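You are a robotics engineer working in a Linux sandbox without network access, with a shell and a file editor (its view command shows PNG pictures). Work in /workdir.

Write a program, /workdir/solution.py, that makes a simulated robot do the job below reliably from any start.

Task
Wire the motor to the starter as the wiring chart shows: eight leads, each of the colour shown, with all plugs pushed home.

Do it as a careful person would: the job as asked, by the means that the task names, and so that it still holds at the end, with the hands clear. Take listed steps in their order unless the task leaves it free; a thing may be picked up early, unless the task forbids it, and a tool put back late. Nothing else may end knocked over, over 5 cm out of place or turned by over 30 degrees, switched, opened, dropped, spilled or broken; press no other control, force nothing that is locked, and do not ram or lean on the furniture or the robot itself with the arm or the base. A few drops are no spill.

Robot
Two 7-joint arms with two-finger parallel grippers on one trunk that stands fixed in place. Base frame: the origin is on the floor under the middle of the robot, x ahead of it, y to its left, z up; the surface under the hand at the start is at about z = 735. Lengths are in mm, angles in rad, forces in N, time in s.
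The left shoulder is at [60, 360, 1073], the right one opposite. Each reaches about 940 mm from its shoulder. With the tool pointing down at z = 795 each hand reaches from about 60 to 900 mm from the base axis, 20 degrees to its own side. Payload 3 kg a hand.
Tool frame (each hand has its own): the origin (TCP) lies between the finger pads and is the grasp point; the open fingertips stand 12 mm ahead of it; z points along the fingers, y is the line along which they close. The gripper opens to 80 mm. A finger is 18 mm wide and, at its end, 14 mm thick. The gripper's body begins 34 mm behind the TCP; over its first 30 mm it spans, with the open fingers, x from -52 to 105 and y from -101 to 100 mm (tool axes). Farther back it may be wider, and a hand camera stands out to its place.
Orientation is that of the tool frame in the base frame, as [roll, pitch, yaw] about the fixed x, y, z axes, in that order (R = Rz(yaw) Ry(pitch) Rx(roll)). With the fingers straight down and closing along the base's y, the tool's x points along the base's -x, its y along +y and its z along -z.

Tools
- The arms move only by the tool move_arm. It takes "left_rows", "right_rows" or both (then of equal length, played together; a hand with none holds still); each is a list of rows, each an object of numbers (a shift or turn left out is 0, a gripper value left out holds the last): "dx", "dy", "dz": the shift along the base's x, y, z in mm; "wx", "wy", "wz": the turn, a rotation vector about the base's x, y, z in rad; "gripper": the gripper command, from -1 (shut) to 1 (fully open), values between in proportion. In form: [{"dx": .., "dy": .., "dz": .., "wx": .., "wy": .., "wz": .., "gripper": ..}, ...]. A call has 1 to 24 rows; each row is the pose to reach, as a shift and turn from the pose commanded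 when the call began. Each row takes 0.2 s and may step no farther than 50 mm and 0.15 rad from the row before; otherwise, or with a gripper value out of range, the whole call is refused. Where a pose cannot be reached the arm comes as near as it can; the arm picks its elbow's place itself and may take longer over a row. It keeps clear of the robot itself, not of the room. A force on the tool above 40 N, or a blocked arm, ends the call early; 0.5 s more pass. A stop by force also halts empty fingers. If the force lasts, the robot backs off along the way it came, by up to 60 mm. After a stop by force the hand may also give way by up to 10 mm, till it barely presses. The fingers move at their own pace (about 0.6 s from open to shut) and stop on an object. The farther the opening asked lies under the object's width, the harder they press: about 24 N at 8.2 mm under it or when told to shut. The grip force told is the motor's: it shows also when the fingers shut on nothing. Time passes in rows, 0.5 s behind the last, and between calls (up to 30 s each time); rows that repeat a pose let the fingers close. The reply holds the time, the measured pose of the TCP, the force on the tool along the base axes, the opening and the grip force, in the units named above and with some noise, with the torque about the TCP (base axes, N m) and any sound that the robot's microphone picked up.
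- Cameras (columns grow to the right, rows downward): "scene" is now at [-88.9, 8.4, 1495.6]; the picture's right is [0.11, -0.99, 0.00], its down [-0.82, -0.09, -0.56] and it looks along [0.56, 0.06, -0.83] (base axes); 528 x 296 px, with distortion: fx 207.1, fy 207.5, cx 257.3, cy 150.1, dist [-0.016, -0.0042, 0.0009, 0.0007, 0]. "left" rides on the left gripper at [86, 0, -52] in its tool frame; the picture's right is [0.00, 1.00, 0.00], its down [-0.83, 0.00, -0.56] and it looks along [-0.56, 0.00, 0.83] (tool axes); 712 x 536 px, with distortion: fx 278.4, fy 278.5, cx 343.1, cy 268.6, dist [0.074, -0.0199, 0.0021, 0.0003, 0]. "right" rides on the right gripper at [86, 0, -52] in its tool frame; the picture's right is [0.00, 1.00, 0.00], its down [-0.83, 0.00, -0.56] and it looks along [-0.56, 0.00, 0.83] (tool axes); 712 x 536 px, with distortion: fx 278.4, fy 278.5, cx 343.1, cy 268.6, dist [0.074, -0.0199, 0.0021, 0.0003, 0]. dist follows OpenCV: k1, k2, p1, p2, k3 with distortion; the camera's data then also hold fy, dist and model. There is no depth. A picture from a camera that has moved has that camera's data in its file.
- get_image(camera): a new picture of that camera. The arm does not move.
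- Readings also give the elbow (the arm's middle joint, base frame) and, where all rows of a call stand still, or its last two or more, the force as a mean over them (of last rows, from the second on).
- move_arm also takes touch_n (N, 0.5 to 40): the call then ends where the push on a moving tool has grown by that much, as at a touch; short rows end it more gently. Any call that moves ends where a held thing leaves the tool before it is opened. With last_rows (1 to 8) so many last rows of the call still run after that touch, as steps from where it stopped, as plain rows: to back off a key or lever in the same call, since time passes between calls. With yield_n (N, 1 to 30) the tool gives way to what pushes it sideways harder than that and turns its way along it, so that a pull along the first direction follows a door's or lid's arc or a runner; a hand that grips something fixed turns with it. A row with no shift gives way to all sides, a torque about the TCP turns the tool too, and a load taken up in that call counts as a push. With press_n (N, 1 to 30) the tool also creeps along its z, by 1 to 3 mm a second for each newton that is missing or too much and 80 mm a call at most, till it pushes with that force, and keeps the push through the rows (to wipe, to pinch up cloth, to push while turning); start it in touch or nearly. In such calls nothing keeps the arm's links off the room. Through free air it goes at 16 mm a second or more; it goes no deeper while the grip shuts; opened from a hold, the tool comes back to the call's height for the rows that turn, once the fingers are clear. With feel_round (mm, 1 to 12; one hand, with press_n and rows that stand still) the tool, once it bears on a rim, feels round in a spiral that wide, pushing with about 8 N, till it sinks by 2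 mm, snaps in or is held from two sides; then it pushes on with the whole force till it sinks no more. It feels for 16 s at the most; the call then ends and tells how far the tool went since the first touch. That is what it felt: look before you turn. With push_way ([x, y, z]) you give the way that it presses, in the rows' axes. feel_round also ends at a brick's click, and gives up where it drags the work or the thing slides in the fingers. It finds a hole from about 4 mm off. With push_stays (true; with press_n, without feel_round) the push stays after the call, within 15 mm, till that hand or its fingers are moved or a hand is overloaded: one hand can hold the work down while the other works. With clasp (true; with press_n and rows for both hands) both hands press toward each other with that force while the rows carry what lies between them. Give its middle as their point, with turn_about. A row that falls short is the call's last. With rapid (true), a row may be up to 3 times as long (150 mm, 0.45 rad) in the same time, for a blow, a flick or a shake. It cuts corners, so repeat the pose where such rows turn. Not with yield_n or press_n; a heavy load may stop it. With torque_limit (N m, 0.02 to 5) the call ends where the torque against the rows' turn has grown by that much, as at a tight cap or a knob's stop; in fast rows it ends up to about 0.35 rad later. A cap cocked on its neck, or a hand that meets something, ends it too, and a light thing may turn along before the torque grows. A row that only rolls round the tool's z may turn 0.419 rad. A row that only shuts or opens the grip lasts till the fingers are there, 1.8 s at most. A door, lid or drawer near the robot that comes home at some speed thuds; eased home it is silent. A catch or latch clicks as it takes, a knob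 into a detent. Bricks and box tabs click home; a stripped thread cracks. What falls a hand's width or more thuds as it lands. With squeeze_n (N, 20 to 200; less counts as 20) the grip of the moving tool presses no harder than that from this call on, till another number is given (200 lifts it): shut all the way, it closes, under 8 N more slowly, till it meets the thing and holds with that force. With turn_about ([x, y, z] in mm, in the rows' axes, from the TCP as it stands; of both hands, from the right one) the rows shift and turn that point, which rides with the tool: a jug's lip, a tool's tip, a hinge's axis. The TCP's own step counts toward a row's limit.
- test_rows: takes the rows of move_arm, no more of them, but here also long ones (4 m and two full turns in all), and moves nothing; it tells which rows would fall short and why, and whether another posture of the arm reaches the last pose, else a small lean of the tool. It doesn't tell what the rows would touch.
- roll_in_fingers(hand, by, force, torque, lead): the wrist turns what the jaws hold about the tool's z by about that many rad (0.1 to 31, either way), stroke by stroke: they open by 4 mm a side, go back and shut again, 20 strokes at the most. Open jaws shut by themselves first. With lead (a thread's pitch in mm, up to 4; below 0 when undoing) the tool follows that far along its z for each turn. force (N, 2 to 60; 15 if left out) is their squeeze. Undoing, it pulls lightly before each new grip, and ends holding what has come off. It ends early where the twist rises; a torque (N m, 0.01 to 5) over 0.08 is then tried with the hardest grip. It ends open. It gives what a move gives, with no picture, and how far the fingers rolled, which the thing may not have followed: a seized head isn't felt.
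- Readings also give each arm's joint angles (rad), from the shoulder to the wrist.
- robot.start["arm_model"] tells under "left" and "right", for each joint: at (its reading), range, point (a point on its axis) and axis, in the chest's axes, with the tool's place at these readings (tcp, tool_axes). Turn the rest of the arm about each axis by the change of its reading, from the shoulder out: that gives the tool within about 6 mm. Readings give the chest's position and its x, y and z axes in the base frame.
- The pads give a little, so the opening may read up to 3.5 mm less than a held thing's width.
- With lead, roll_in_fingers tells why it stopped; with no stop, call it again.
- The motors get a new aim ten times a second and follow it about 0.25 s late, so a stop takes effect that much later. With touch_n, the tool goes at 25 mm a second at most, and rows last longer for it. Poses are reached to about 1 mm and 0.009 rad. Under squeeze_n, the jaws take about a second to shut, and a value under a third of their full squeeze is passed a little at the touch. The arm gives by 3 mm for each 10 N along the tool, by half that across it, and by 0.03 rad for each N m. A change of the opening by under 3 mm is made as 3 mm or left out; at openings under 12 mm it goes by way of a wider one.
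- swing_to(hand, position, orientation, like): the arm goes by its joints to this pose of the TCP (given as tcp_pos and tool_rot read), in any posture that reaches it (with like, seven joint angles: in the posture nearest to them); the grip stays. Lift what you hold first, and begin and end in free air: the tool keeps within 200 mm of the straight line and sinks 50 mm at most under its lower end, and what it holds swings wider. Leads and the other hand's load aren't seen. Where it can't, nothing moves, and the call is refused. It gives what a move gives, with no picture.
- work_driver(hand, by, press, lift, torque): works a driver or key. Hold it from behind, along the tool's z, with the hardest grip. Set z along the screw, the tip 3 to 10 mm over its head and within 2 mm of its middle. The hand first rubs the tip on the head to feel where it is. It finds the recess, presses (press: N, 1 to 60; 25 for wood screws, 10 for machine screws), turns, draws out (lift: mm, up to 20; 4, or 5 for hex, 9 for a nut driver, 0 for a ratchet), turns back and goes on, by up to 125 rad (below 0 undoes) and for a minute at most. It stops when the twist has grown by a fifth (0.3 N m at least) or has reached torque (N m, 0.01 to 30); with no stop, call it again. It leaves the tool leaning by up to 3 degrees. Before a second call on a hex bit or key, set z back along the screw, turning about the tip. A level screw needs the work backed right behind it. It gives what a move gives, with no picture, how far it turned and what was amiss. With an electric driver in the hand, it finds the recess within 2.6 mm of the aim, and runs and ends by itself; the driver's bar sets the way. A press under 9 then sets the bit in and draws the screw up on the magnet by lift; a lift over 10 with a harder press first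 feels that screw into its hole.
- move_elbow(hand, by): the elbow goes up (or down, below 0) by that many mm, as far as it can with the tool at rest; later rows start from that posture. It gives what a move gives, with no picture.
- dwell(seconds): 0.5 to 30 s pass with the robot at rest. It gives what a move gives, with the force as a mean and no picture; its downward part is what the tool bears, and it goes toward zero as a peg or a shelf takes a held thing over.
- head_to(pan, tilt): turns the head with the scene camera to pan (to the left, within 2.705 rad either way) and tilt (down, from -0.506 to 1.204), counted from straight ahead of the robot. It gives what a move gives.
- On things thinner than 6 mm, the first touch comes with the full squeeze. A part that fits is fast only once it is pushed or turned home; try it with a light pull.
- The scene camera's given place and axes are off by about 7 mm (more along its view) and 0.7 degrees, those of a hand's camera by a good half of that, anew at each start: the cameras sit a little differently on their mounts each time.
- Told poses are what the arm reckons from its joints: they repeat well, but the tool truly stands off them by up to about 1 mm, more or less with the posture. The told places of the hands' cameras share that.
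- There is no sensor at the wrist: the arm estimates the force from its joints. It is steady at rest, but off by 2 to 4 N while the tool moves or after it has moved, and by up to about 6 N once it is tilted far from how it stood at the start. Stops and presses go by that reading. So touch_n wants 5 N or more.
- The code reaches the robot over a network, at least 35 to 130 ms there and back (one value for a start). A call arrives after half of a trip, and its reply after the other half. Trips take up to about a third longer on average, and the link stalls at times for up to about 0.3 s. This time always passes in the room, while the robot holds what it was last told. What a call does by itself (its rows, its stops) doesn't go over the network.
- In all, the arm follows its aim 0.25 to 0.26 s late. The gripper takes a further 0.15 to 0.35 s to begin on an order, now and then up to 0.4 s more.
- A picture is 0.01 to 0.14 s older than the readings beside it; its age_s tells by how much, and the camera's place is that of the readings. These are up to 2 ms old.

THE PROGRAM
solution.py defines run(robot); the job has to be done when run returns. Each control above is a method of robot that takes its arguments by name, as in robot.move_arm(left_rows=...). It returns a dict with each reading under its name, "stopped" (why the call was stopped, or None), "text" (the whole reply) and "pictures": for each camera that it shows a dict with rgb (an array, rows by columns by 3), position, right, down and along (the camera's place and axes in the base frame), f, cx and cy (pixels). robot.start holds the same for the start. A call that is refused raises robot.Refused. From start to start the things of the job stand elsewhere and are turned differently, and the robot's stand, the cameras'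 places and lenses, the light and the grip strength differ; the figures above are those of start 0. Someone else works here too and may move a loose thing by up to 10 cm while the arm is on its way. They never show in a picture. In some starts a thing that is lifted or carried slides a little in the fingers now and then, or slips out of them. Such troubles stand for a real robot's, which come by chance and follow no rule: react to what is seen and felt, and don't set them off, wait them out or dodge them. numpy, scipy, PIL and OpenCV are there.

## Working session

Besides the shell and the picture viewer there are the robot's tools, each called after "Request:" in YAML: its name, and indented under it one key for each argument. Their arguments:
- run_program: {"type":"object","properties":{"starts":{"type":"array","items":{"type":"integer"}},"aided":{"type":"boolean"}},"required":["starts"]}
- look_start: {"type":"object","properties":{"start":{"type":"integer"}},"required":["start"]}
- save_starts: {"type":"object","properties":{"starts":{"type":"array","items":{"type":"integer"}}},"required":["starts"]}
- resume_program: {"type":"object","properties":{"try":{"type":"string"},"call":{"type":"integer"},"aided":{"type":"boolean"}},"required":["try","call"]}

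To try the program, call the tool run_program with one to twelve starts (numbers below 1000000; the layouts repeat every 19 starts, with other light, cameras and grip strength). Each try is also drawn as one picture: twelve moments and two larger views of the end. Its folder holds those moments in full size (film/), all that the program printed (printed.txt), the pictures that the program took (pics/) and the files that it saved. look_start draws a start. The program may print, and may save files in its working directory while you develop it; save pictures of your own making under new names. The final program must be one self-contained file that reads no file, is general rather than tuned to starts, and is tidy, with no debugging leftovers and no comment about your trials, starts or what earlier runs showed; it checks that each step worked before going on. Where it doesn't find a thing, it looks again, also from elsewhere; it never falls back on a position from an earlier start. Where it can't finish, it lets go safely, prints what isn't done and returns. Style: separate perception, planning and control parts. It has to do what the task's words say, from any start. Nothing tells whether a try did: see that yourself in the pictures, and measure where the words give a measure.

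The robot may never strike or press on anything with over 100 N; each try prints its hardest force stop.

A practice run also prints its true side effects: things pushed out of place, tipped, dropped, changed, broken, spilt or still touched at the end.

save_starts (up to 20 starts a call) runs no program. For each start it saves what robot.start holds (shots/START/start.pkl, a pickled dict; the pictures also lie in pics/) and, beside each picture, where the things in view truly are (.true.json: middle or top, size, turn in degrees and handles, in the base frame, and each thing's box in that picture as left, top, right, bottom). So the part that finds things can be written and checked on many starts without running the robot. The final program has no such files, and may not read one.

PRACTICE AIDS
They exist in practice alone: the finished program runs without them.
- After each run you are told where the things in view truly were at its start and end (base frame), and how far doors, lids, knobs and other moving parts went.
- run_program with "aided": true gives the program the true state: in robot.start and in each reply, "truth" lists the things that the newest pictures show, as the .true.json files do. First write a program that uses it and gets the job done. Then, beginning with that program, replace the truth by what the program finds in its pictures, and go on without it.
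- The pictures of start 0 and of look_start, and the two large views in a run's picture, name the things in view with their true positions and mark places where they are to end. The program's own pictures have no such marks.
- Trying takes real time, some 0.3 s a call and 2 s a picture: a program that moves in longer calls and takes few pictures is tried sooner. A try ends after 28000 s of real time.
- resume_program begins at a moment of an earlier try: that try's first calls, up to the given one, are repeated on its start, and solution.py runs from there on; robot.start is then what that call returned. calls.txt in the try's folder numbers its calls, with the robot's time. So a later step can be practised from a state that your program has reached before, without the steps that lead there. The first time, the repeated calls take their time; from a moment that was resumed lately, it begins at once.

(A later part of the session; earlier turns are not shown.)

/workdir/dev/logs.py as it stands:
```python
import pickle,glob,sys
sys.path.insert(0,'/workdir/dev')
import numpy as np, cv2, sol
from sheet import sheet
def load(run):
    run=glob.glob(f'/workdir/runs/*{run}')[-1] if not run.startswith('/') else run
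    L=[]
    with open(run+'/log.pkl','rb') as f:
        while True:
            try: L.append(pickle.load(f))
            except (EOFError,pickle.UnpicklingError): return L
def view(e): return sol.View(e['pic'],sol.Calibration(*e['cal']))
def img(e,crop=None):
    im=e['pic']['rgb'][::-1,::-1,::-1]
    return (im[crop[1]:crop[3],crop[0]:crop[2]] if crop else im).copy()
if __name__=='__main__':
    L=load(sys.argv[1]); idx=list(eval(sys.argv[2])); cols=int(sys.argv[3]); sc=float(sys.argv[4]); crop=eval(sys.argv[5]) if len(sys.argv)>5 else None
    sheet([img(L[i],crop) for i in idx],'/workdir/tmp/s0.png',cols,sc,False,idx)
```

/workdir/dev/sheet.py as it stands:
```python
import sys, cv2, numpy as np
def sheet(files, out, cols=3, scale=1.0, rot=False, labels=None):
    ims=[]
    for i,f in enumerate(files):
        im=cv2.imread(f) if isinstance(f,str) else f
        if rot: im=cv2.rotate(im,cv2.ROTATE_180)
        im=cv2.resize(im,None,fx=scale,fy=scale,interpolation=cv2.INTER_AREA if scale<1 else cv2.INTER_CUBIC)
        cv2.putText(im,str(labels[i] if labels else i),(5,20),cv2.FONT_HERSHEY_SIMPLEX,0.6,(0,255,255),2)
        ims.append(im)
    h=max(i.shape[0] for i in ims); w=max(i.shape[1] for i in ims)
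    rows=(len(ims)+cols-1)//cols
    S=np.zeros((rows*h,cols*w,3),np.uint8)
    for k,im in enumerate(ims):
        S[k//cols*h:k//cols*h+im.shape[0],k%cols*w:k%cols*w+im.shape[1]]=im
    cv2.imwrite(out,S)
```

Request:
run_program:
  starts: [2,15,17,19,20,22,23,24,25,28,30,33]
  aided: true

```text
start 2: the program ran to its end; ended at 1136 s after 849 calls; force stops 0; side effects: none; picture: runs/024_start2/film.png
truly, at the start (base frame, mm): red patch lead middle [392.0, 282.0, 738.0]; red plug middle [512.0, 303.0, 741.0], turned 82.0 degrees; red plug middle [497.0, 232.0, 741.0], turned 87.0 degrees; yellow patch lead middle [400.0, -410.0, 738.0]; yellow plug middle [513.0, -370.0, 741.0], turned 92.0 degrees; yellow plug middle [515.0, -442.0, 741.0], turned 92.0 degrees; blue patch lead middle [414.0, 161.0, 738.0]; blue plug middle [527.0, 197.0, 741.0], turned 90.0 degrees; blue plug middle [527.0, 125.0, 741.0], turned 90.0 degrees; yellow patch lead middle [329.0, 112.0, 738.0]; yellow plug middle [439.0, 161.0, 741.0], turned 100.0 degrees; yellow plug middle [445.0, 91.0, 741.0], turned 97.0 degrees; blue patch lead middle [370.0, -183.0, 738.0]; blue plug middle [481.0, -138.0, 741.0], turned 94.0 degrees; blue plug middle [487.0, -210.0, 741.0], turned 94.0 degrees; red patch lead middle [381.0, -297.0, 738.0]
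truly, at the end (base frame, mm): red patch lead middle [469.0, 94.0, 752.0]; red plug middle [559.0, 222.0, 769.0], turned 90.0 degrees; red plug middle [561.0, -31.0, 769.0], turned 89.0 degrees; yellow patch lead middle [468.0, 65.0, 754.0]; yellow plug middle [560.0, 192.0, 769.0], turned 90.0 degrees; yellow plug middle [561.0, -61.0, 769.0], turned 89.0 degrees; blue patch lead middle [470.0, 36.0, 748.0]; blue plug middle [560.0, 162.0, 769.0], turned 90.0 degrees; blue plug middle [561.0, -91.0, 769.0], turned 89.0 degrees; yellow patch lead middle [478.0, -11.0, 752.0]; yellow plug middle [560.0, 132.0, 769.0], turned 91.0 degrees; yellow plug middle [560.0, -151.0, 769.0], turned 89.0 degrees; blue patch lead middle [478.0, -40.0, 750.0]; blue plug middle [560.0, 102.0, 769.0], turned 90.0 degrees; blue plug middle [560.0, -181.0, 769.0], turned 89.0 degrees; red patch lead middle [457.0, -24.0, 750.0]
All eight leads are wired as the chart shows, with all plugs home.

start 15: the program ran to its end; ended at 1232 s after 876 calls; force stops 0; side effects: none; picture: runs/024_start15/film.png
truly, at the start (base frame, mm): red patch lead middle [468.0, 301.0, 738.0]; red plug middle [569.0, 364.0, 741.0], turned 104.0 degrees; red plug middle [587.0, 294.0, 741.0], turned 104.0 degrees; yellow patch lead middle [479.0, -315.0, 738.0]; yellow plug middle [599.0, -331.0, 741.0], turned 63.0 degrees; yellow plug middle [566.0, -395.0, 741.0], turned 63.0 degrees; blue patch lead middle [495.0, 199.0, 738.0]; blue plug middle [607.0, 239.0, 741.0], turned 92.0 degrees; blue plug middle [610.0, 167.0, 741.0], turned 92.0 degrees; yellow patch lead middle [510.0, 102.0, 738.0]; yellow plug middle [626.0, 131.0, 741.0], turned 86.0 degrees; yellow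 plug middle [622.0, 59.0, 741.0], turned 86.0 degrees; blue patch lead middle [455.0, -181.0, 738.0]; blue plug middle [533.0, -100.0, 741.0], turned 112.0 degrees; blue plug middle [582.0, -165.0, 741.0], turned 113.0 degrees; red patch lead middle [417.0, -206.0, 737.0]
truly, at the end (base frame, mm): red patch lead middle [569.0, 145.0, 751.0]; red plug middle [662.0, 19.0, 769.0], turned 89.0 degrees; yellow patch lead middle [576.0, 39.0, 756.0]; yellow plug middle [660.0, 182.0, 769.0], turned 91.0 degrees; yellow plug middle [661.0, -101.0, 769.0], turned 89.0 degrees; blue patch lead middle [569.0, 86.0, 749.0]; blue plug middle [660.0, 212.0, 769.0], turned 91.0 degrees; blue plug middle [662.0, -41.0, 769.0], turned 89.0 degrees; yellow patch lead middle [569.0, 115.0, 751.0]; yellow plug middle [662.0, -11.0, 769.0], turned 89.0 degrees; blue patch lead middle [576.0, 10.0, 755.0]; blue plug middle [660.0, 152.0, 769.0], turned 91.0 degrees; blue plug middle [660.0, -131.0, 769.0], turned 89.0 degrees; red patch lead middle [558.0, 27.0, 749.0]; red plug middle [660.0, 122.0, 769.0], turned 91.0 degrees; red plug middle [661.0, -71.0, 769.0], turned 89.0 degrees
All eight leads are wired as the chart shows, with all plugs home.

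start 17: the program ran to its end; ended at 1131 s after 835 calls; force stops 0; side effects: none; picture: runs/024_start17/film.png
truly, at the start (base frame, mm): red patch lead middle [454.0, 317.0, 738.0]; red plug middle [574.0, 316.0, 741.0], turned 72.0 degrees; red plug middle [552.0, 247.0, 741.0], turned 72.0 degrees; yellow patch lead middle [446.0, -471.0, 738.0]; yellow plug middle [520.0, -377.0, 741.0], turned 124.0 degrees; yellow plug middle [560.0, -437.0, 741.0], turned 124.0 degrees; blue patch lead middle [431.0, 164.0, 738.0]; blue plug middle [545.0, 197.0, 741.0], turned 88.0 degrees; blue plug middle [543.0, 125.0, 741.0], turned 88.0 degrees; yellow patch lead middle [445.0, 59.0, 738.0]; yellow plug middle [563.0, 81.0, 741.0], turned 83.0 degrees; yellow plug middle [554.0, 9.0, 741.0], turned 83.0 degrees; blue patch lead middle [437.0, -188.0, 738.0]; blue plug middle [545.0, -137.0, 741.0], turned 98.0 degrees; blue plug middle [555.0, -208.0, 741.0], turned 98.0 degrees; red patch lead middle [420.0, -279.0, 738.0]
truly, at the end (base frame, mm): red patch lead middle [518.0, 95.0, 752.0]; red plug middle [609.0, 222.0, 769.0], turned 91.0 degrees; red plug middle [611.0, -31.0, 769.0], turned 89.0 degrees; yellow patch lead middle [526.0, -8.0, 758.0]; yellow plug middle [610.0, 132.0, 769.0], turned 91.0 degrees; yellow plug middle [610.0, -151.0, 769.0], turned 89.0 degrees; blue patch lead middle [519.0, 37.0, 750.0]; blue plug middle [610.0, 162.0, 769.0], turned 91.0 degrees; blue plug middle [611.0, -91.0, 769.0], turned 89.0 degrees; yellow patch lead middle [519.0, 66.0, 748.0]; yellow plug middle [610.0, 192.0, 769.0], turned 91.0 degrees; yellow plug middle [611.0, -61.0, 769.0], turned 89.0 degrees; blue patch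 lead middle [528.0, -40.0, 750.0]; blue plug middle [610.0, 102.0, 769.0], turned 91.0 degrees; blue plug middle [610.0, -181.0, 769.0], turned 89.0 degrees; red patch lead middle [507.0, -25.0, 750.0]
All eight leads are wired as the chart shows, with all plugs home.

start 19: the program ran to its end; ended at 1181 s after 883 calls; force stops 0; side effects: none; picture: runs/024_start19/film.png
truly, at the start (base frame, mm): red patch lead middle [356.0, 338.0, 739.0]; red plug middle [467.0, 382.0, 741.0], turned 94.0 degrees; red plug middle [471.0, 310.0, 741.0], turned 94.0 degrees; yellow patch lead middle [289.0, -204.0, 733.0]; yellow plug middle [395.0, -149.0, 741.0], turned 100.0 degrees; yellow plug middle [407.0, -219.0, 741.0], turned 100.0 degrees; blue patch lead middle [392.0, 290.0, 738.0]; blue plug middle [498.0, 344.0, 741.0], turned 99.0 degrees; blue plug middle [510.0, 273.0, 741.0], turned 99.0 degrees; yellow patch lead middle [374.0, 180.0, 738.0]; yellow plug middle [484.0, 227.0, 741.0], turned 96.0 degrees; yellow plug middle [491.0, 156.0, 741.0], turned 96.0 degrees; blue patch lead middle [323.0, -6.0, 737.0]; blue plug middle [410.0, 77.0, 741.0], turned 116.0 degrees; blue plug middle [441.0, 11.0, 741.0], turned 116.0 degrees; red patch lead middle [401.0, -122.0, 738.0]
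truly, at the end (base frame, mm): red patch lead middle [469.0, 244.0, 751.0]; red plug middle [562.0, 119.0, 769.0], turned 89.0 degrees; yellow patch lead middle [477.0, 139.0, 754.0]; yellow plug middle [560.0, 281.0, 769.0], turned 91.0 degrees; yellow plug middle [560.0, -1.0, 769.0], turned 89.0 degrees; blue patch lead middle [469.0, 184.0, 749.0]; blue plug middle [560.0, 311.0, 769.0], turned 91.0 degrees; blue plug middle [561.0, 59.0, 769.0], turned 89.0 degrees; yellow patch lead middle [469.0, 217.0, 751.0]; yellow plug middle [560.0, 341.0, 769.0], turned 91.0 degrees; yellow plug middle [561.0, 89.0, 769.0], turned 89.0 degrees; blue patch lead middle [478.0, 110.0, 751.0]; blue plug middle [561.0, 251.0, 769.0], turned 91.0 degrees; blue plug middle [560.0, -31.0, 769.0], turned 89.0 degrees; red patch lead middle [457.0, 125.0, 751.0]; red plug middle [561.0, 221.0, 769.0], turned 91.0 degrees
All eight leads are wired as the chart shows, with all plugs home.

start 20: the program ran to its end; ended at 1198 s after 899 calls; force stops 0; side effects: none; picture: runs/024_start20/film.png
truly, at the start (base frame, mm): red patch lead middle [443.0, 394.0, 738.0]; red plug middle [573.0, 386.0, 741.0], turned 72.0 degrees; red plug middle [508.0, 291.0, 741.0], turned 52.0 degrees; yellow patch lead middle [406.0, -271.0, 736.0]; yellow plug middle [524.0, -249.0, 741.0], turned 83.0 degrees; yellow plug middle [515.0, -320.0, 741.0], turned 83.0 degrees; blue patch lead middle [514.0, 311.0, 738.0]; blue plug middle [628.0, 347.0, 741.0], turned 90.0 degrees; blue plug middle [627.0, 275.0, 741.0], turned 90.0 degrees; yellow patch lead middle [461.0, 200.0, 738.0]; yellow plug middle [576.0, 233.0, 741.0], turned 88.0 degrees; yellow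 plug middle [574.0, 161.0, 741.0], turned 88.0 degrees; blue patch lead middle [429.0, -80.0, 738.0]; blue plug middle [500.0, 15.0, 741.0], turned 124.0 degrees; blue plug middle [543.0, -44.0, 741.0], turned 127.0 degrees; red patch lead middle [449.0, -91.0, 739.0]
truly, at the end (base frame, mm): red patch lead middle [568.0, 245.0, 750.0]; red plug middle [662.0, 119.0, 769.0], turned 89.0 degrees; yellow patch lead middle [576.0, 138.0, 757.0]; yellow plug middle [661.0, -1.0, 769.0], turned 89.0 degrees; blue patch lead middle [569.0, 184.0, 749.0]; blue plug middle [661.0, 310.0, 769.0], turned 91.0 degrees; blue plug middle [661.0, 59.0, 769.0], turned 89.0 degrees; yellow patch lead middle [568.0, 215.0, 751.0]; yellow plug middle [660.0, 340.0, 769.0], turned 92.0 degrees; yellow plug middle [662.0, 89.0, 769.0], turned 89.0 degrees; blue patch lead middle [577.0, 110.0, 754.0]; blue plug middle [663.0, 250.0, 769.0], turned 92.0 degrees; blue plug middle [660.0, -31.0, 769.0], turned 89.0 degrees; red patch lead middle [559.0, 124.0, 749.0]; red plug middle [664.0, 220.0, 769.0], turned 92.0 degrees; red plug middle [661.0, 29.0, 769.0], turned 89.0 degrees
All eight leads are wired as the chart shows, with all plugs home.

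start 22: the program ran to its end; ended at 1142 s after 871 calls; force stops 0; side effects: none; picture: runs/024_start22/film.png
truly, at the start (base frame, mm): red patch lead middle [340.0, 338.0, 738.0]; red plug middle [453.0, 374.0, 741.0], turned 90.0 degrees; red plug middle [454.0, 302.0, 741.0], turned 90.0 degrees; yellow patch lead middle [319.0, -261.0, 738.0]; yellow plug middle [437.0, -246.0, 741.0], turned 80.0 degrees; yellow plug middle [424.0, -317.0, 741.0], turned 80.0 degrees; blue patch lead middle [342.0, 233.0, 738.0]; blue plug middle [461.0, 242.0, 741.0], turned 77.0 degrees; blue plug middle [444.0, 172.0, 741.0], turned 77.0 degrees; yellow patch lead middle [350.0, 82.0, 738.0]; yellow plug middle [460.0, 128.0, 741.0], turned 95.0 degrees; yellow plug middle [467.0, 57.0, 741.0], turned 95.0 degrees; blue patch lead middle [327.0, -131.0, 738.0]; blue plug middle [439.0, -91.0, 741.0], turned 92.0 degrees; blue plug middle [443.0, -163.0, 741.0], turned 92.0 degrees; red patch lead middle [327.0, -147.0, 738.0]
truly, at the end (base frame, mm): red patch lead middle [419.0, 146.0, 750.0]; red plug middle [512.0, 19.0, 769.0], turned 89.0 degrees; yellow patch lead middle [426.0, 41.0, 756.0]; yellow plug middle [510.0, 182.0, 769.0], turned 90.0 degrees; yellow plug middle [511.0, -101.0, 769.0], turned 89.0 degrees; blue patch lead middle [419.0, 87.0, 751.0]; blue plug middle [509.0, 212.0, 769.0], turned 90.0 degrees; blue plug middle [511.0, -41.0, 769.0], turned 89.0 degrees; yellow patch lead middle [419.0, 116.0, 749.0]; yellow plug middle [509.0, 242.0, 769.0], turned 91.0 degrees; yellow plug middle [512.0, -11.0, 769.0], turned 89.0 degrees; blue patch lead middle [427.0, 11.0, 752.0]; blue plug middle [510.0,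 152.0, 769.0], turned 90.0 degrees; blue plug middle [510.0, -131.0, 769.0], turned 89.0 degrees; red patch lead middle [407.0, 27.0, 750.0]; red plug middle [510.0, 122.0, 769.0], turned 90.0 degrees
All eight leads are wired as the chart shows, with all plugs home.

start 23: the program ran to its end; ended at 1323 s after 925 calls; force stops 0; side effects: none; picture: runs/024_start23/film.png
truly, at the start (base frame, mm): red patch lead middle [338.0, 341.0, 739.0]; red plug middle [450.0, 383.0, 741.0], turned 93.0 degrees; red plug middle [454.0, 311.0, 741.0], turned 93.0 degrees; yellow patch lead middle [360.0, -268.0, 738.0]; yellow plug middle [478.0, -246.0, 741.0], turned 83.0 degrees; yellow plug middle [469.0, -318.0, 741.0], turned 83.0 degrees; blue patch lead middle [386.0, 306.0, 738.0]; blue plug middle [501.0, 340.0, 741.0], turned 89.0 degrees; blue plug middle [499.0, 268.0, 741.0], turned 89.0 degrees; yellow patch lead middle [390.0, 170.0, 738.0]; yellow plug middle [492.0, 232.0, 741.0], turned 103.0 degrees; yellow plug middle [509.0, 162.0, 741.0], turned 103.0 degrees; blue patch lead middle [377.0, -42.0, 738.0]; blue plug middle [491.0, -7.0, 741.0], turned 89.0 degrees; blue plug middle [490.0, -79.0, 741.0], turned 89.0 degrees; red patch lead middle [290.0, -151.0, 733.0]
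truly, at the end (base frame, mm): red patch lead middle [458.0, 125.0, 749.0]; red plug middle [561.0, 221.0, 769.0], turned 91.0 degrees; red plug middle [560.0, 29.0, 769.0], turned 89.0 degrees; yellow patch lead middle [476.0, 139.0, 759.0]; yellow plug middle [560.0, -1.0, 769.0], turned 89.0 degrees; blue patch lead middle [469.0, 185.0, 750.0]; blue plug middle [561.0, 59.0, 769.0], turned 89.0 degrees; yellow patch lead middle [469.0, 217.0, 748.0]; yellow plug middle [561.0, 89.0, 769.0], turned 89.0 degrees; blue patch lead middle [478.0, 109.0, 751.0]; blue plug middle [560.0, -32.0, 769.0], turned 90.0 degrees; red patch lead middle [472.0, 248.0, 755.0]; red plug middle [561.0, 119.0, 769.0], turned 89.0 degrees; green patch lead middle [468.0, 66.0, 751.0]; green plug middle [562.0, 191.0, 769.0], turned 91.0 degrees; green plug middle [560.0, -61.0, 769.0], turned 89.0 degrees
Trying again: the right hand did not get where it was sent.
All eight leads are wired as the chart shows, with all plugs home.

start 24: the program ran to its end; ended at 1237 s after 892 calls; force stops 0; side effects: none; picture: runs/024_start24/film.png
truly, at the start (base frame, mm): red patch lead middle [454.0, 351.0, 739.0]; red plug middle [556.0, 410.0, 741.0], turned 104.0 degrees; red plug middle [572.0, 353.0, 741.0], turned 106.0 degrees; yellow patch lead middle [451.0, -337.0, 738.0]; yellow plug middle [559.0, -287.0, 741.0], turned 97.0 degrees; yellow plug middle [568.0, -359.0, 741.0], turned 97.0 degrees; blue patch lead middle [436.0, 273.0, 739.0]; blue plug middle [548.0, 289.0, 741.0], turned 78.0 degrees; blue plug middle [550.0, 232.0, 741.0], turned 87.0 degrees; yellow patch lead middle [432.0, 132.0, 738.0]; yellow plug middle [546.0,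 169.0, 741.0], turned 90.0 degrees; yellow plug middle [547.0, 97.0, 741.0], turned 90.0 degrees; blue patch lead middle [386.0, -32.0, 739.0]; blue plug middle [503.0, -52.0, 741.0], turned 60.0 degrees; blue plug middle [469.0, -119.0, 741.0], turned 65.0 degrees; red patch lead middle [465.0, -115.0, 738.0]
truly, at the end (base frame, mm): red patch lead middle [520.0, 198.0, 754.0]; red plug middle [612.0, 69.0, 769.0], turned -91.0 degrees; yellow patch lead middle [526.0, 90.0, 756.0]; yellow plug middle [610.0, 231.0, 769.0], turned 91.0 degrees; yellow plug middle [610.0, -51.0, 769.0], turned 89.0 degrees; blue patch lead middle [527.0, 61.0, 753.0]; blue plug middle [610.0, 201.0, 769.0], turned 91.0 degrees; blue plug middle [610.0, -81.0, 769.0], turned 89.0 degrees; yellow patch lead middle [519.0, 165.0, 750.0]; yellow plug middle [611.0, 39.0, 769.0], turned 89.0 degrees; blue patch lead middle [518.0, 134.0, 755.0]; blue plug middle [611.0, 9.0, 769.0], turned 89.0 degrees; red patch lead middle [509.0, 75.0, 747.0]; red plug middle [611.0, 171.0, 769.0], turned 91.0 degrees; red plug middle [611.0, -21.0, 769.0], turned 89.0 degrees; green patch lead middle [518.0, 17.0, 752.0]
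All eight leads are wired as the chart shows, with all plugs home.

start 25: the program ran to its end; ended at 1184 s after 841 calls; force stops 0; side effects: none; picture: runs/024_start25/film.png
truly, at the start (base frame, mm): red patch lead middle [428.0, 308.0, 738.0]; red plug middle [548.0, 311.0, 741.0], turned 74.0 degrees; red plug middle [528.0, 242.0, 741.0], turned 74.0 degrees; yellow patch lead middle [430.0, -465.0, 738.0]; yellow plug middle [512.0, -378.0, 741.0], turned 119.0 degrees; yellow plug middle [547.0, -441.0, 741.0], turned 119.0 degrees; blue patch lead middle [459.0, 172.0, 738.0]; blue plug middle [574.0, 205.0, 741.0], turned 88.0 degrees; blue plug middle [572.0, 133.0, 741.0], turned 88.0 degrees; yellow patch lead middle [444.0, 45.0, 738.0]; yellow plug middle [553.0, 93.0, 741.0], turned 96.0 degrees; yellow plug middle [561.0, 21.0, 741.0], turned 96.0 degrees; blue patch lead middle [391.0, -164.0, 737.0]; blue plug middle [505.0, -129.0, 741.0], turned 90.0 degrees; blue plug middle [505.0, -200.0, 741.0], turned 90.0 degrees; red patch lead middle [372.0, -299.0, 737.0]
truly, at the end (base frame, mm): red patch lead middle [519.0, 96.0, 750.0]; red plug middle [609.0, 221.0, 769.0], turned 92.0 degrees; red plug middle [614.0, -30.0, 769.0], turned 89.0 degrees; yellow patch lead middle [526.0, -11.0, 756.0]; yellow plug middle [611.0, 131.0, 769.0], turned 91.0 degrees; yellow plug middle [611.0, -150.0, 769.0], turned 89.0 degrees; blue patch lead middle [526.0, -39.0, 757.0]; blue plug middle [611.0, 101.0, 769.0], turned 91.0 degrees; blue plug middle [611.0, -180.0, 769.0], turned 89.0 degrees; yellow patch lead middle [520.0, 66.0, 749.0]; yellow plug middle [610.0, 191.0, 769.0], turned 91.0 degrees; yellow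 plug middle [613.0, -60.0, 769.0], turned 89.0 degrees; blue patch lead middle [519.0, 37.0, 752.0]; blue plug middle [610.0, 161.0, 769.0], turned 91.0 degrees; blue plug middle [612.0, -90.0, 769.0], turned 89.0 degrees; red patch lead middle [509.0, -25.0, 749.0]
All eight leads are wired as the chart shows, with all plugs home.

start 28: the program ran to its end; ended at 1413 s after 1001 calls; force stops 0; side effects: none; picture: runs/024_start28/film.png
truly, at the start (base frame, mm): red patch lead middle [348.0, 339.0, 737.0]; red plug middle [467.0, 349.0, 741.0], turned 77.0 degrees; red plug middle [451.0, 278.0, 741.0], turned 77.0 degrees; yellow patch lead middle [308.0, -323.0, 736.0]; yellow plug middle [427.0, -330.0, 741.0], turned 69.0 degrees; yellow plug middle [401.0, -397.0, 741.0], turned 69.0 degrees; blue patch lead middle [397.0, 210.0, 738.0]; blue plug middle [513.0, 240.0, 741.0], turned 87.0 degrees; blue plug middle [509.0, 168.0, 741.0], turned 87.0 degrees; yellow patch lead middle [350.0, 74.0, 738.0]; yellow plug middle [454.0, 122.0, 741.0], turned 97.0 degrees; yellow plug middle [473.0, 52.0, 741.0], turned 92.0 degrees; blue patch lead middle [330.0, -113.0, 737.0]; blue plug middle [450.0, -114.0, 741.0], turned 72.0 degrees; blue plug middle [428.0, -182.0, 741.0], turned 72.0 degrees; red patch lead middle [377.0, -269.0, 738.0]
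truly, at the end (base frame, mm): red patch lead middle [468.0, 144.0, 751.0]; red plug middle [563.0, 19.0, 769.0], turned 89.0 degrees; yellow patch lead middle [476.0, 38.0, 761.0]; yellow plug middle [562.0, 180.0, 769.0], turned 92.0 degrees; yellow plug middle [561.0, -101.0, 769.0], turned 89.0 degrees; blue patch lead middle [469.0, 86.0, 750.0]; blue plug middle [561.0, 210.0, 769.0], turned 92.0 degrees; blue plug middle [562.0, -40.0, 769.0], turned 88.0 degrees; yellow patch lead middle [469.0, 114.0, 751.0]; yellow plug middle [560.0, 239.0, 769.0], turned 92.0 degrees; yellow plug middle [562.0, -10.0, 769.0], turned 88.0 degrees; blue patch lead middle [476.0, 10.0, 760.0]; blue plug middle [563.0, 150.0, 769.0], turned 93.0 degrees; blue plug middle [560.0, -131.0, 769.0], turned 89.0 degrees; red patch lead middle [465.0, 27.0, 751.0]; red plug middle [561.0, -71.0, 769.0], turned 89.0 degrees
All eight leads are wired as the chart shows, with all plugs home.

start 30: the program ran to its end; ended at 1232 s after 891 calls; force stops 0; side effects: none; picture: runs/024_start30/film.png
truly, at the start (base frame, mm): red patch lead middle [489.0, 383.0, 738.0]; red plug middle [607.0, 360.0, 741.0], turned 61.0 degrees; red plug middle [572.0, 297.0, 741.0], turned 61.0 degrees; yellow patch lead middle [435.0, -319.0, 737.0]; yellow plug middle [553.0, -303.0, 741.0], turned 81.0 degrees; yellow plug middle [541.0, -373.0, 741.0], turned 81.0 degrees; blue patch lead middle [490.0, 246.0, 738.0]; blue plug middle [609.0, 251.0, 741.0], turned 75.0 degrees; blue plug middle [590.0, 181.0, 741.0], turned 75.0 degrees; yellow patch lead middle [484.0, 111.0, 738.0]; yellow plug middle [600.0, 141.0, 741.0], turned 87.0 degrees; yellow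 plug middle [596.0, 69.0, 741.0], turned 87.0 degrees; blue patch lead middle [410.0, -66.0, 737.0]; blue plug middle [528.0, -41.0, 741.0], turned 91.0 degrees; blue plug middle [518.0, -108.0, 741.0], turned 83.0 degrees; red patch lead middle [503.0, -223.0, 738.0]
truly, at the end (base frame, mm): red patch lead middle [572.0, 148.0, 750.0]; red plug middle [662.0, 19.0, 769.0], turned 89.0 degrees; yellow patch lead middle [581.0, 44.0, 755.0]; yellow plug middle [663.0, 189.0, 769.0], turned 92.0 degrees; yellow plug middle [660.0, -101.0, 769.0], turned 89.0 degrees; blue patch lead middle [582.0, 15.0, 751.0]; blue plug middle [664.0, 158.0, 769.0], turned 92.0 degrees; blue plug middle [660.0, -131.0, 769.0], turned 89.0 degrees; yellow patch lead middle [571.0, 118.0, 754.0]; yellow plug middle [662.0, -11.0, 769.0], turned 89.0 degrees; blue patch lead middle [571.0, 89.0, 752.0]; blue plug middle [663.0, 219.0, 769.0], turned 91.0 degrees; blue plug middle [661.0, -41.0, 769.0], turned 89.0 degrees; red patch lead middle [561.0, 30.0, 749.0]; red plug middle [664.0, 129.0, 769.0], turned 91.0 degrees; red plug middle [661.0, -71.0, 769.0], turned 89.0 degrees
All eight leads are wired as the chart shows, with all plugs home.

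start 33: the program ran to its end; ended at 144 s after 84 calls; force stops 0; side effects: none; picture: runs/024_start33/film.png
truly, at the start (base frame, mm): red patch lead middle [364.0, 404.0, 738.0]; red plug middle [484.0, 393.0, 741.0], turned 68.0 degrees; red plug middle [455.0, 326.0, 741.0], turned 66.0 degrees; yellow patch lead middle [355.0, -278.0, 737.0]; yellow plug middle [462.0, -226.0, 741.0], turned 98.0 degrees; yellow plug middle [473.0, -297.0, 741.0], turned 98.0 degrees; blue patch lead middle [414.0, 311.0, 738.0]; blue plug middle [527.0, 347.0, 741.0], turned 90.0 degrees; blue plug middle [527.0, 275.0, 741.0], turned 90.0 degrees; yellow patch lead middle [385.0, 177.0, 738.0]; yellow plug middle [497.0, 223.0, 741.0], turned 96.0 degrees; yellow plug middle [501.0, 151.0, 741.0], turned 92.0 degrees; blue patch lead middle [291.0, -11.0, 734.0]; blue plug middle [408.0, 12.0, 741.0], turned 84.0 degrees; blue plug middle [400.0, -60.0, 741.0], turned 84.0 degrees; red patch lead middle [339.0, -158.0, 737.0]
truly, at the end (base frame, mm): red patch lead middle [364.0, 404.0, 738.0]; red plug middle [484.0, 393.0, 741.0], turned 68.0 degrees; yellow patch lead middle [355.0, -278.0, 737.0]; yellow plug middle [462.0, -226.0, 741.0], turned 98.0 degrees; yellow plug middle [473.0, -297.0, 741.0], turned 98.0 degrees; blue patch lead middle [414.0, 311.0, 738.0]; yellow patch lead middle [385.0, 177.0, 738.0]; yellow plug middle [501.0, 151.0, 741.0], turned 92.0 degrees; blue patch lead middle [291.0, -11.0, 734.0]; blue plug middle [408.0, 12.0, 741.0], turned 84.0 degrees; blue plug middle [400.0, -60.0, 741.0], turned 84.0 degrees; red patch lead middle [339.0, -158.0, 737.0]; red plug middle [454.0, -122.0, 741.0],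 turned 90.0 degrees; red plug middle [453.0, -194.0, 741.0], turned 90.0 degrees; green patch lead middle [344.0, 517.0, 737.0]; green plug middle [456.0, 558.0, 741.0], turned 93.0 degrees
Giving up: the chart could not be read.
Not done: no plug is home in sockets [1, 2, 3, 4, 5, 6, 7, 8, 9, 10, 11, 12, 13, 14, 15, 16], counted from the left.
```

```bash
cd /workdir && grep -v -E "^(move|rings)" runs/024_start33/dev.txt | cut -c1-260 | tail -30; cat src/30_chart.py; python3 dev/logs.py 024_start33 "[18,19,20,21]" 2 1.0
```

```text
PIC 8 left t 34.70
cal left (array([-0.6,  3.4, -8.5]), array([-0.2,  0.5,  0.2]), array([572.7, 139.8, 735.8]), np.float64(0.06510804114189353))
PIC 9 right t 56.70
PIC 10 right t 61.60
PIC 11 right t 64.10
PIC 12 right t 66.80
PIC 13 right t 70.00
PIC 14 right t 72.80
PIC 15 right t 75.50
PIC 16 right t 78.30
PIC 17 right t 80.80
cal right (array([ 4.1,  2.3, -1.9]), array([-0.4,  0.3,  0. ]), array([572.9, 139. , 735.2]), np.float64(-0.09121071668822413))
boxpose [-0.1  0.4] 0.00
boxpose [-0.3 -0.4] -0.16
PIC 18 left t 101.80
likeness [0.9399999976158142, 0.9800000190734863, 0.9800000190734863, 0.9700000286102295, 0.9800000190734863, 0.9599999785423279, 0.5299999713897705, 0.6299999952316284] [0.699999988079071, 0.699999988079071, 0.7300000190734863, 0.7400000095367432, 0.709999978
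likeness [0.9700000286102295, 0.9700000286102295, 0.9599999785423279, 0.9599999785423279, 0.9800000190734863, 0.949999988079071, 0.949999988079071, 0.9800000190734863] [0.699999988079071, 0.8299999833106995, 0.8100000023841858, 0.8199999928474426, 0.8100000023
chart None
PIC 19 right t 112.50
likeness [0.9700000286102295, 0.9800000190734863, 0.9800000190734863, 0.9800000190734863, 0.9900000095367432, 0.9599999785423279, 0.5600000023841858, 0.6100000143051147] [0.7200000286102295, 0.699999988079071, 0.7400000095367432, 0.7400000095367432, 0.70999997
likeness [0.9700000286102295, 0.9700000286102295, 0.9700000286102295, 0.9599999785423279, 0.9900000095367432, 0.9599999785423279, 0.9700000286102295, 0.9900000095367432] [0.7099999785423279, 0.8299999833106995, 0.8199999928474426, 0.8299999833106995, 0.8100000
chart None
PIC 20 left t 123.60
likeness [0.9700000286102295, 0.9800000190734863, 0.9800000190734863, 0.9900000095367432, 0.9900000095367432, 0.9399999976158142, 0.5, 0.5799999833106995] [0.7300000190734863, 0.699999988079071, 0.7599999904632568, 0.7400000095367432, 0.7200000286102295, 0.75,
likeness [0.949999988079071, 0.9800000190734863, 0.9700000286102295, 0.9599999785423279, 0.9900000095367432, 0.9700000286102295, 0.9700000286102295, 0.9800000190734863] [0.7099999785423279, 0.8500000238418579, 0.8199999928474426, 0.8299999833106995, 0.81999999
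chart None
PIC 21 right t 135.60
likeness [0.9700000286102295, 0.9700000286102295, 0.9800000190734863, 0.9900000095367432, 0.9800000190734863, 0.949999988079071, 0.5600000023841858, 0.6299999952316284] [0.7300000190734863, 0.699999988079071, 0.75, 0.7400000095367432, 0.7099999785423279, 0.740
likeness [0.9700000286102295, 0.9700000286102295, 0.9700000286102295, 0.9399999976158142, 0.9700000286102295, 0.9399999976158142, 0.9599999785423279, 0.9800000190734863] [0.699999988079071, 0.8299999833106995, 0.8100000023841858, 0.8299999833106995, 0.81999999
chart None
# ----------------------------------------------------------------------------- perception: the chart

@dataclass(frozen=True)
class Wire:
    """One row of the chart: a lead's colour and the numbers of its two sockets."""
    colour: str
    motor: int
    starter: int


def ink(grey):
    """How much darker each pixel is than the ground that it is printed on."""
    return 1 - grey / (cv2.morphologyEx(grey, cv2.MORPH_CLOSE, np.ones((21, 21))) + 1)


def word_shape(darkness):
    """A word cut to its extent and brought to a standard size, as a unit vector."""
    rows, columns = np.nonzero(darkness > 0.55 * darkness.max())
    word = darkness[rows.min():rows.max() + 1, columns.min():columns.max() + 1]
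    word = cv2.GaussianBlur(cv2.resize(word, (36, 20), interpolation=cv2.INTER_AREA), (0, 0), 1.0)
    return unit((word - word.mean()).ravel())


def name_sockets(words, box):
    """The socket whose label each word is, or None unless all of them match well."""
    likeness = np.array([word_shape(word) for word in words]) @ np.array([word_shape(ink(l)) for l in box.labels]).T
    rows, columns = linear_sum_assignment(-likeness)
    note("likeness", likeness[rows, columns].round(2).tolist(), np.sort(likeness, axis=1)[:, -2].round(2).tolist())  #DEV
    return [box.sockets[k] for k in columns] if likeness[rows, columns].min() > 0.65 else None


def lead_colour(rgb):
    strengths = {colour: colour_strength(rgb, colour) for colour in COLOURS if colour != "white"}
    return max(strengths, key=strengths.get) if max(strengths.values()) > 0.35 else "white"


def read_chart(view, motor, starter):
    """The wires that the chart lists, or None. Each row has a coloured bar between two sockets' names."""
    rgb = view.rectify("rgb", np.array([CHART_DEPTH, 300, 400]), -Y, -Z, (600, 310), 0.5)
    painted = np.max([colour_strength(rgb, colour) for colour in COLOURS if colour != "white"], axis=0) > 0.4
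    bars = np.flatnonzero(painted.mean(axis=0) > 0.15)
    if len(bars) < 200 or bars[0] < 150 or bars[-1] > rgb.shape[1] - 150:
        return None
    darkness = ink(rgb.mean(axis=2))
    left, right = darkness[:, bars[0] - 150:bars[0] - 16], darkness[:, bars[-1] + 16:bars[-1] + 150]
    lines = [line for line, in ndimage.find_objects(ndimage.label(left.max(axis=1) > 0.35)[0])]
    rows = [slice(max(line.start - 6, 0), line.stop + 6) for line in lines if 24 < line.stop - line.start < 56]
    rows = rows[-len(motor.sockets):]
    if len(rows) != len(motor.sockets):
        return None
    ends = name_sockets([left[row] for row in rows], motor), name_sockets([right[row] for row in rows], starter)
    if None in ends:
        return None
    colours = [lead_colour(np.median(rgb[row, bars[0] + 10:bars[0] + 60][12:-12], axis=(0, 1))) for row in rows]
    return [Wire(*row) for row in zip(colours, *ends)]
```

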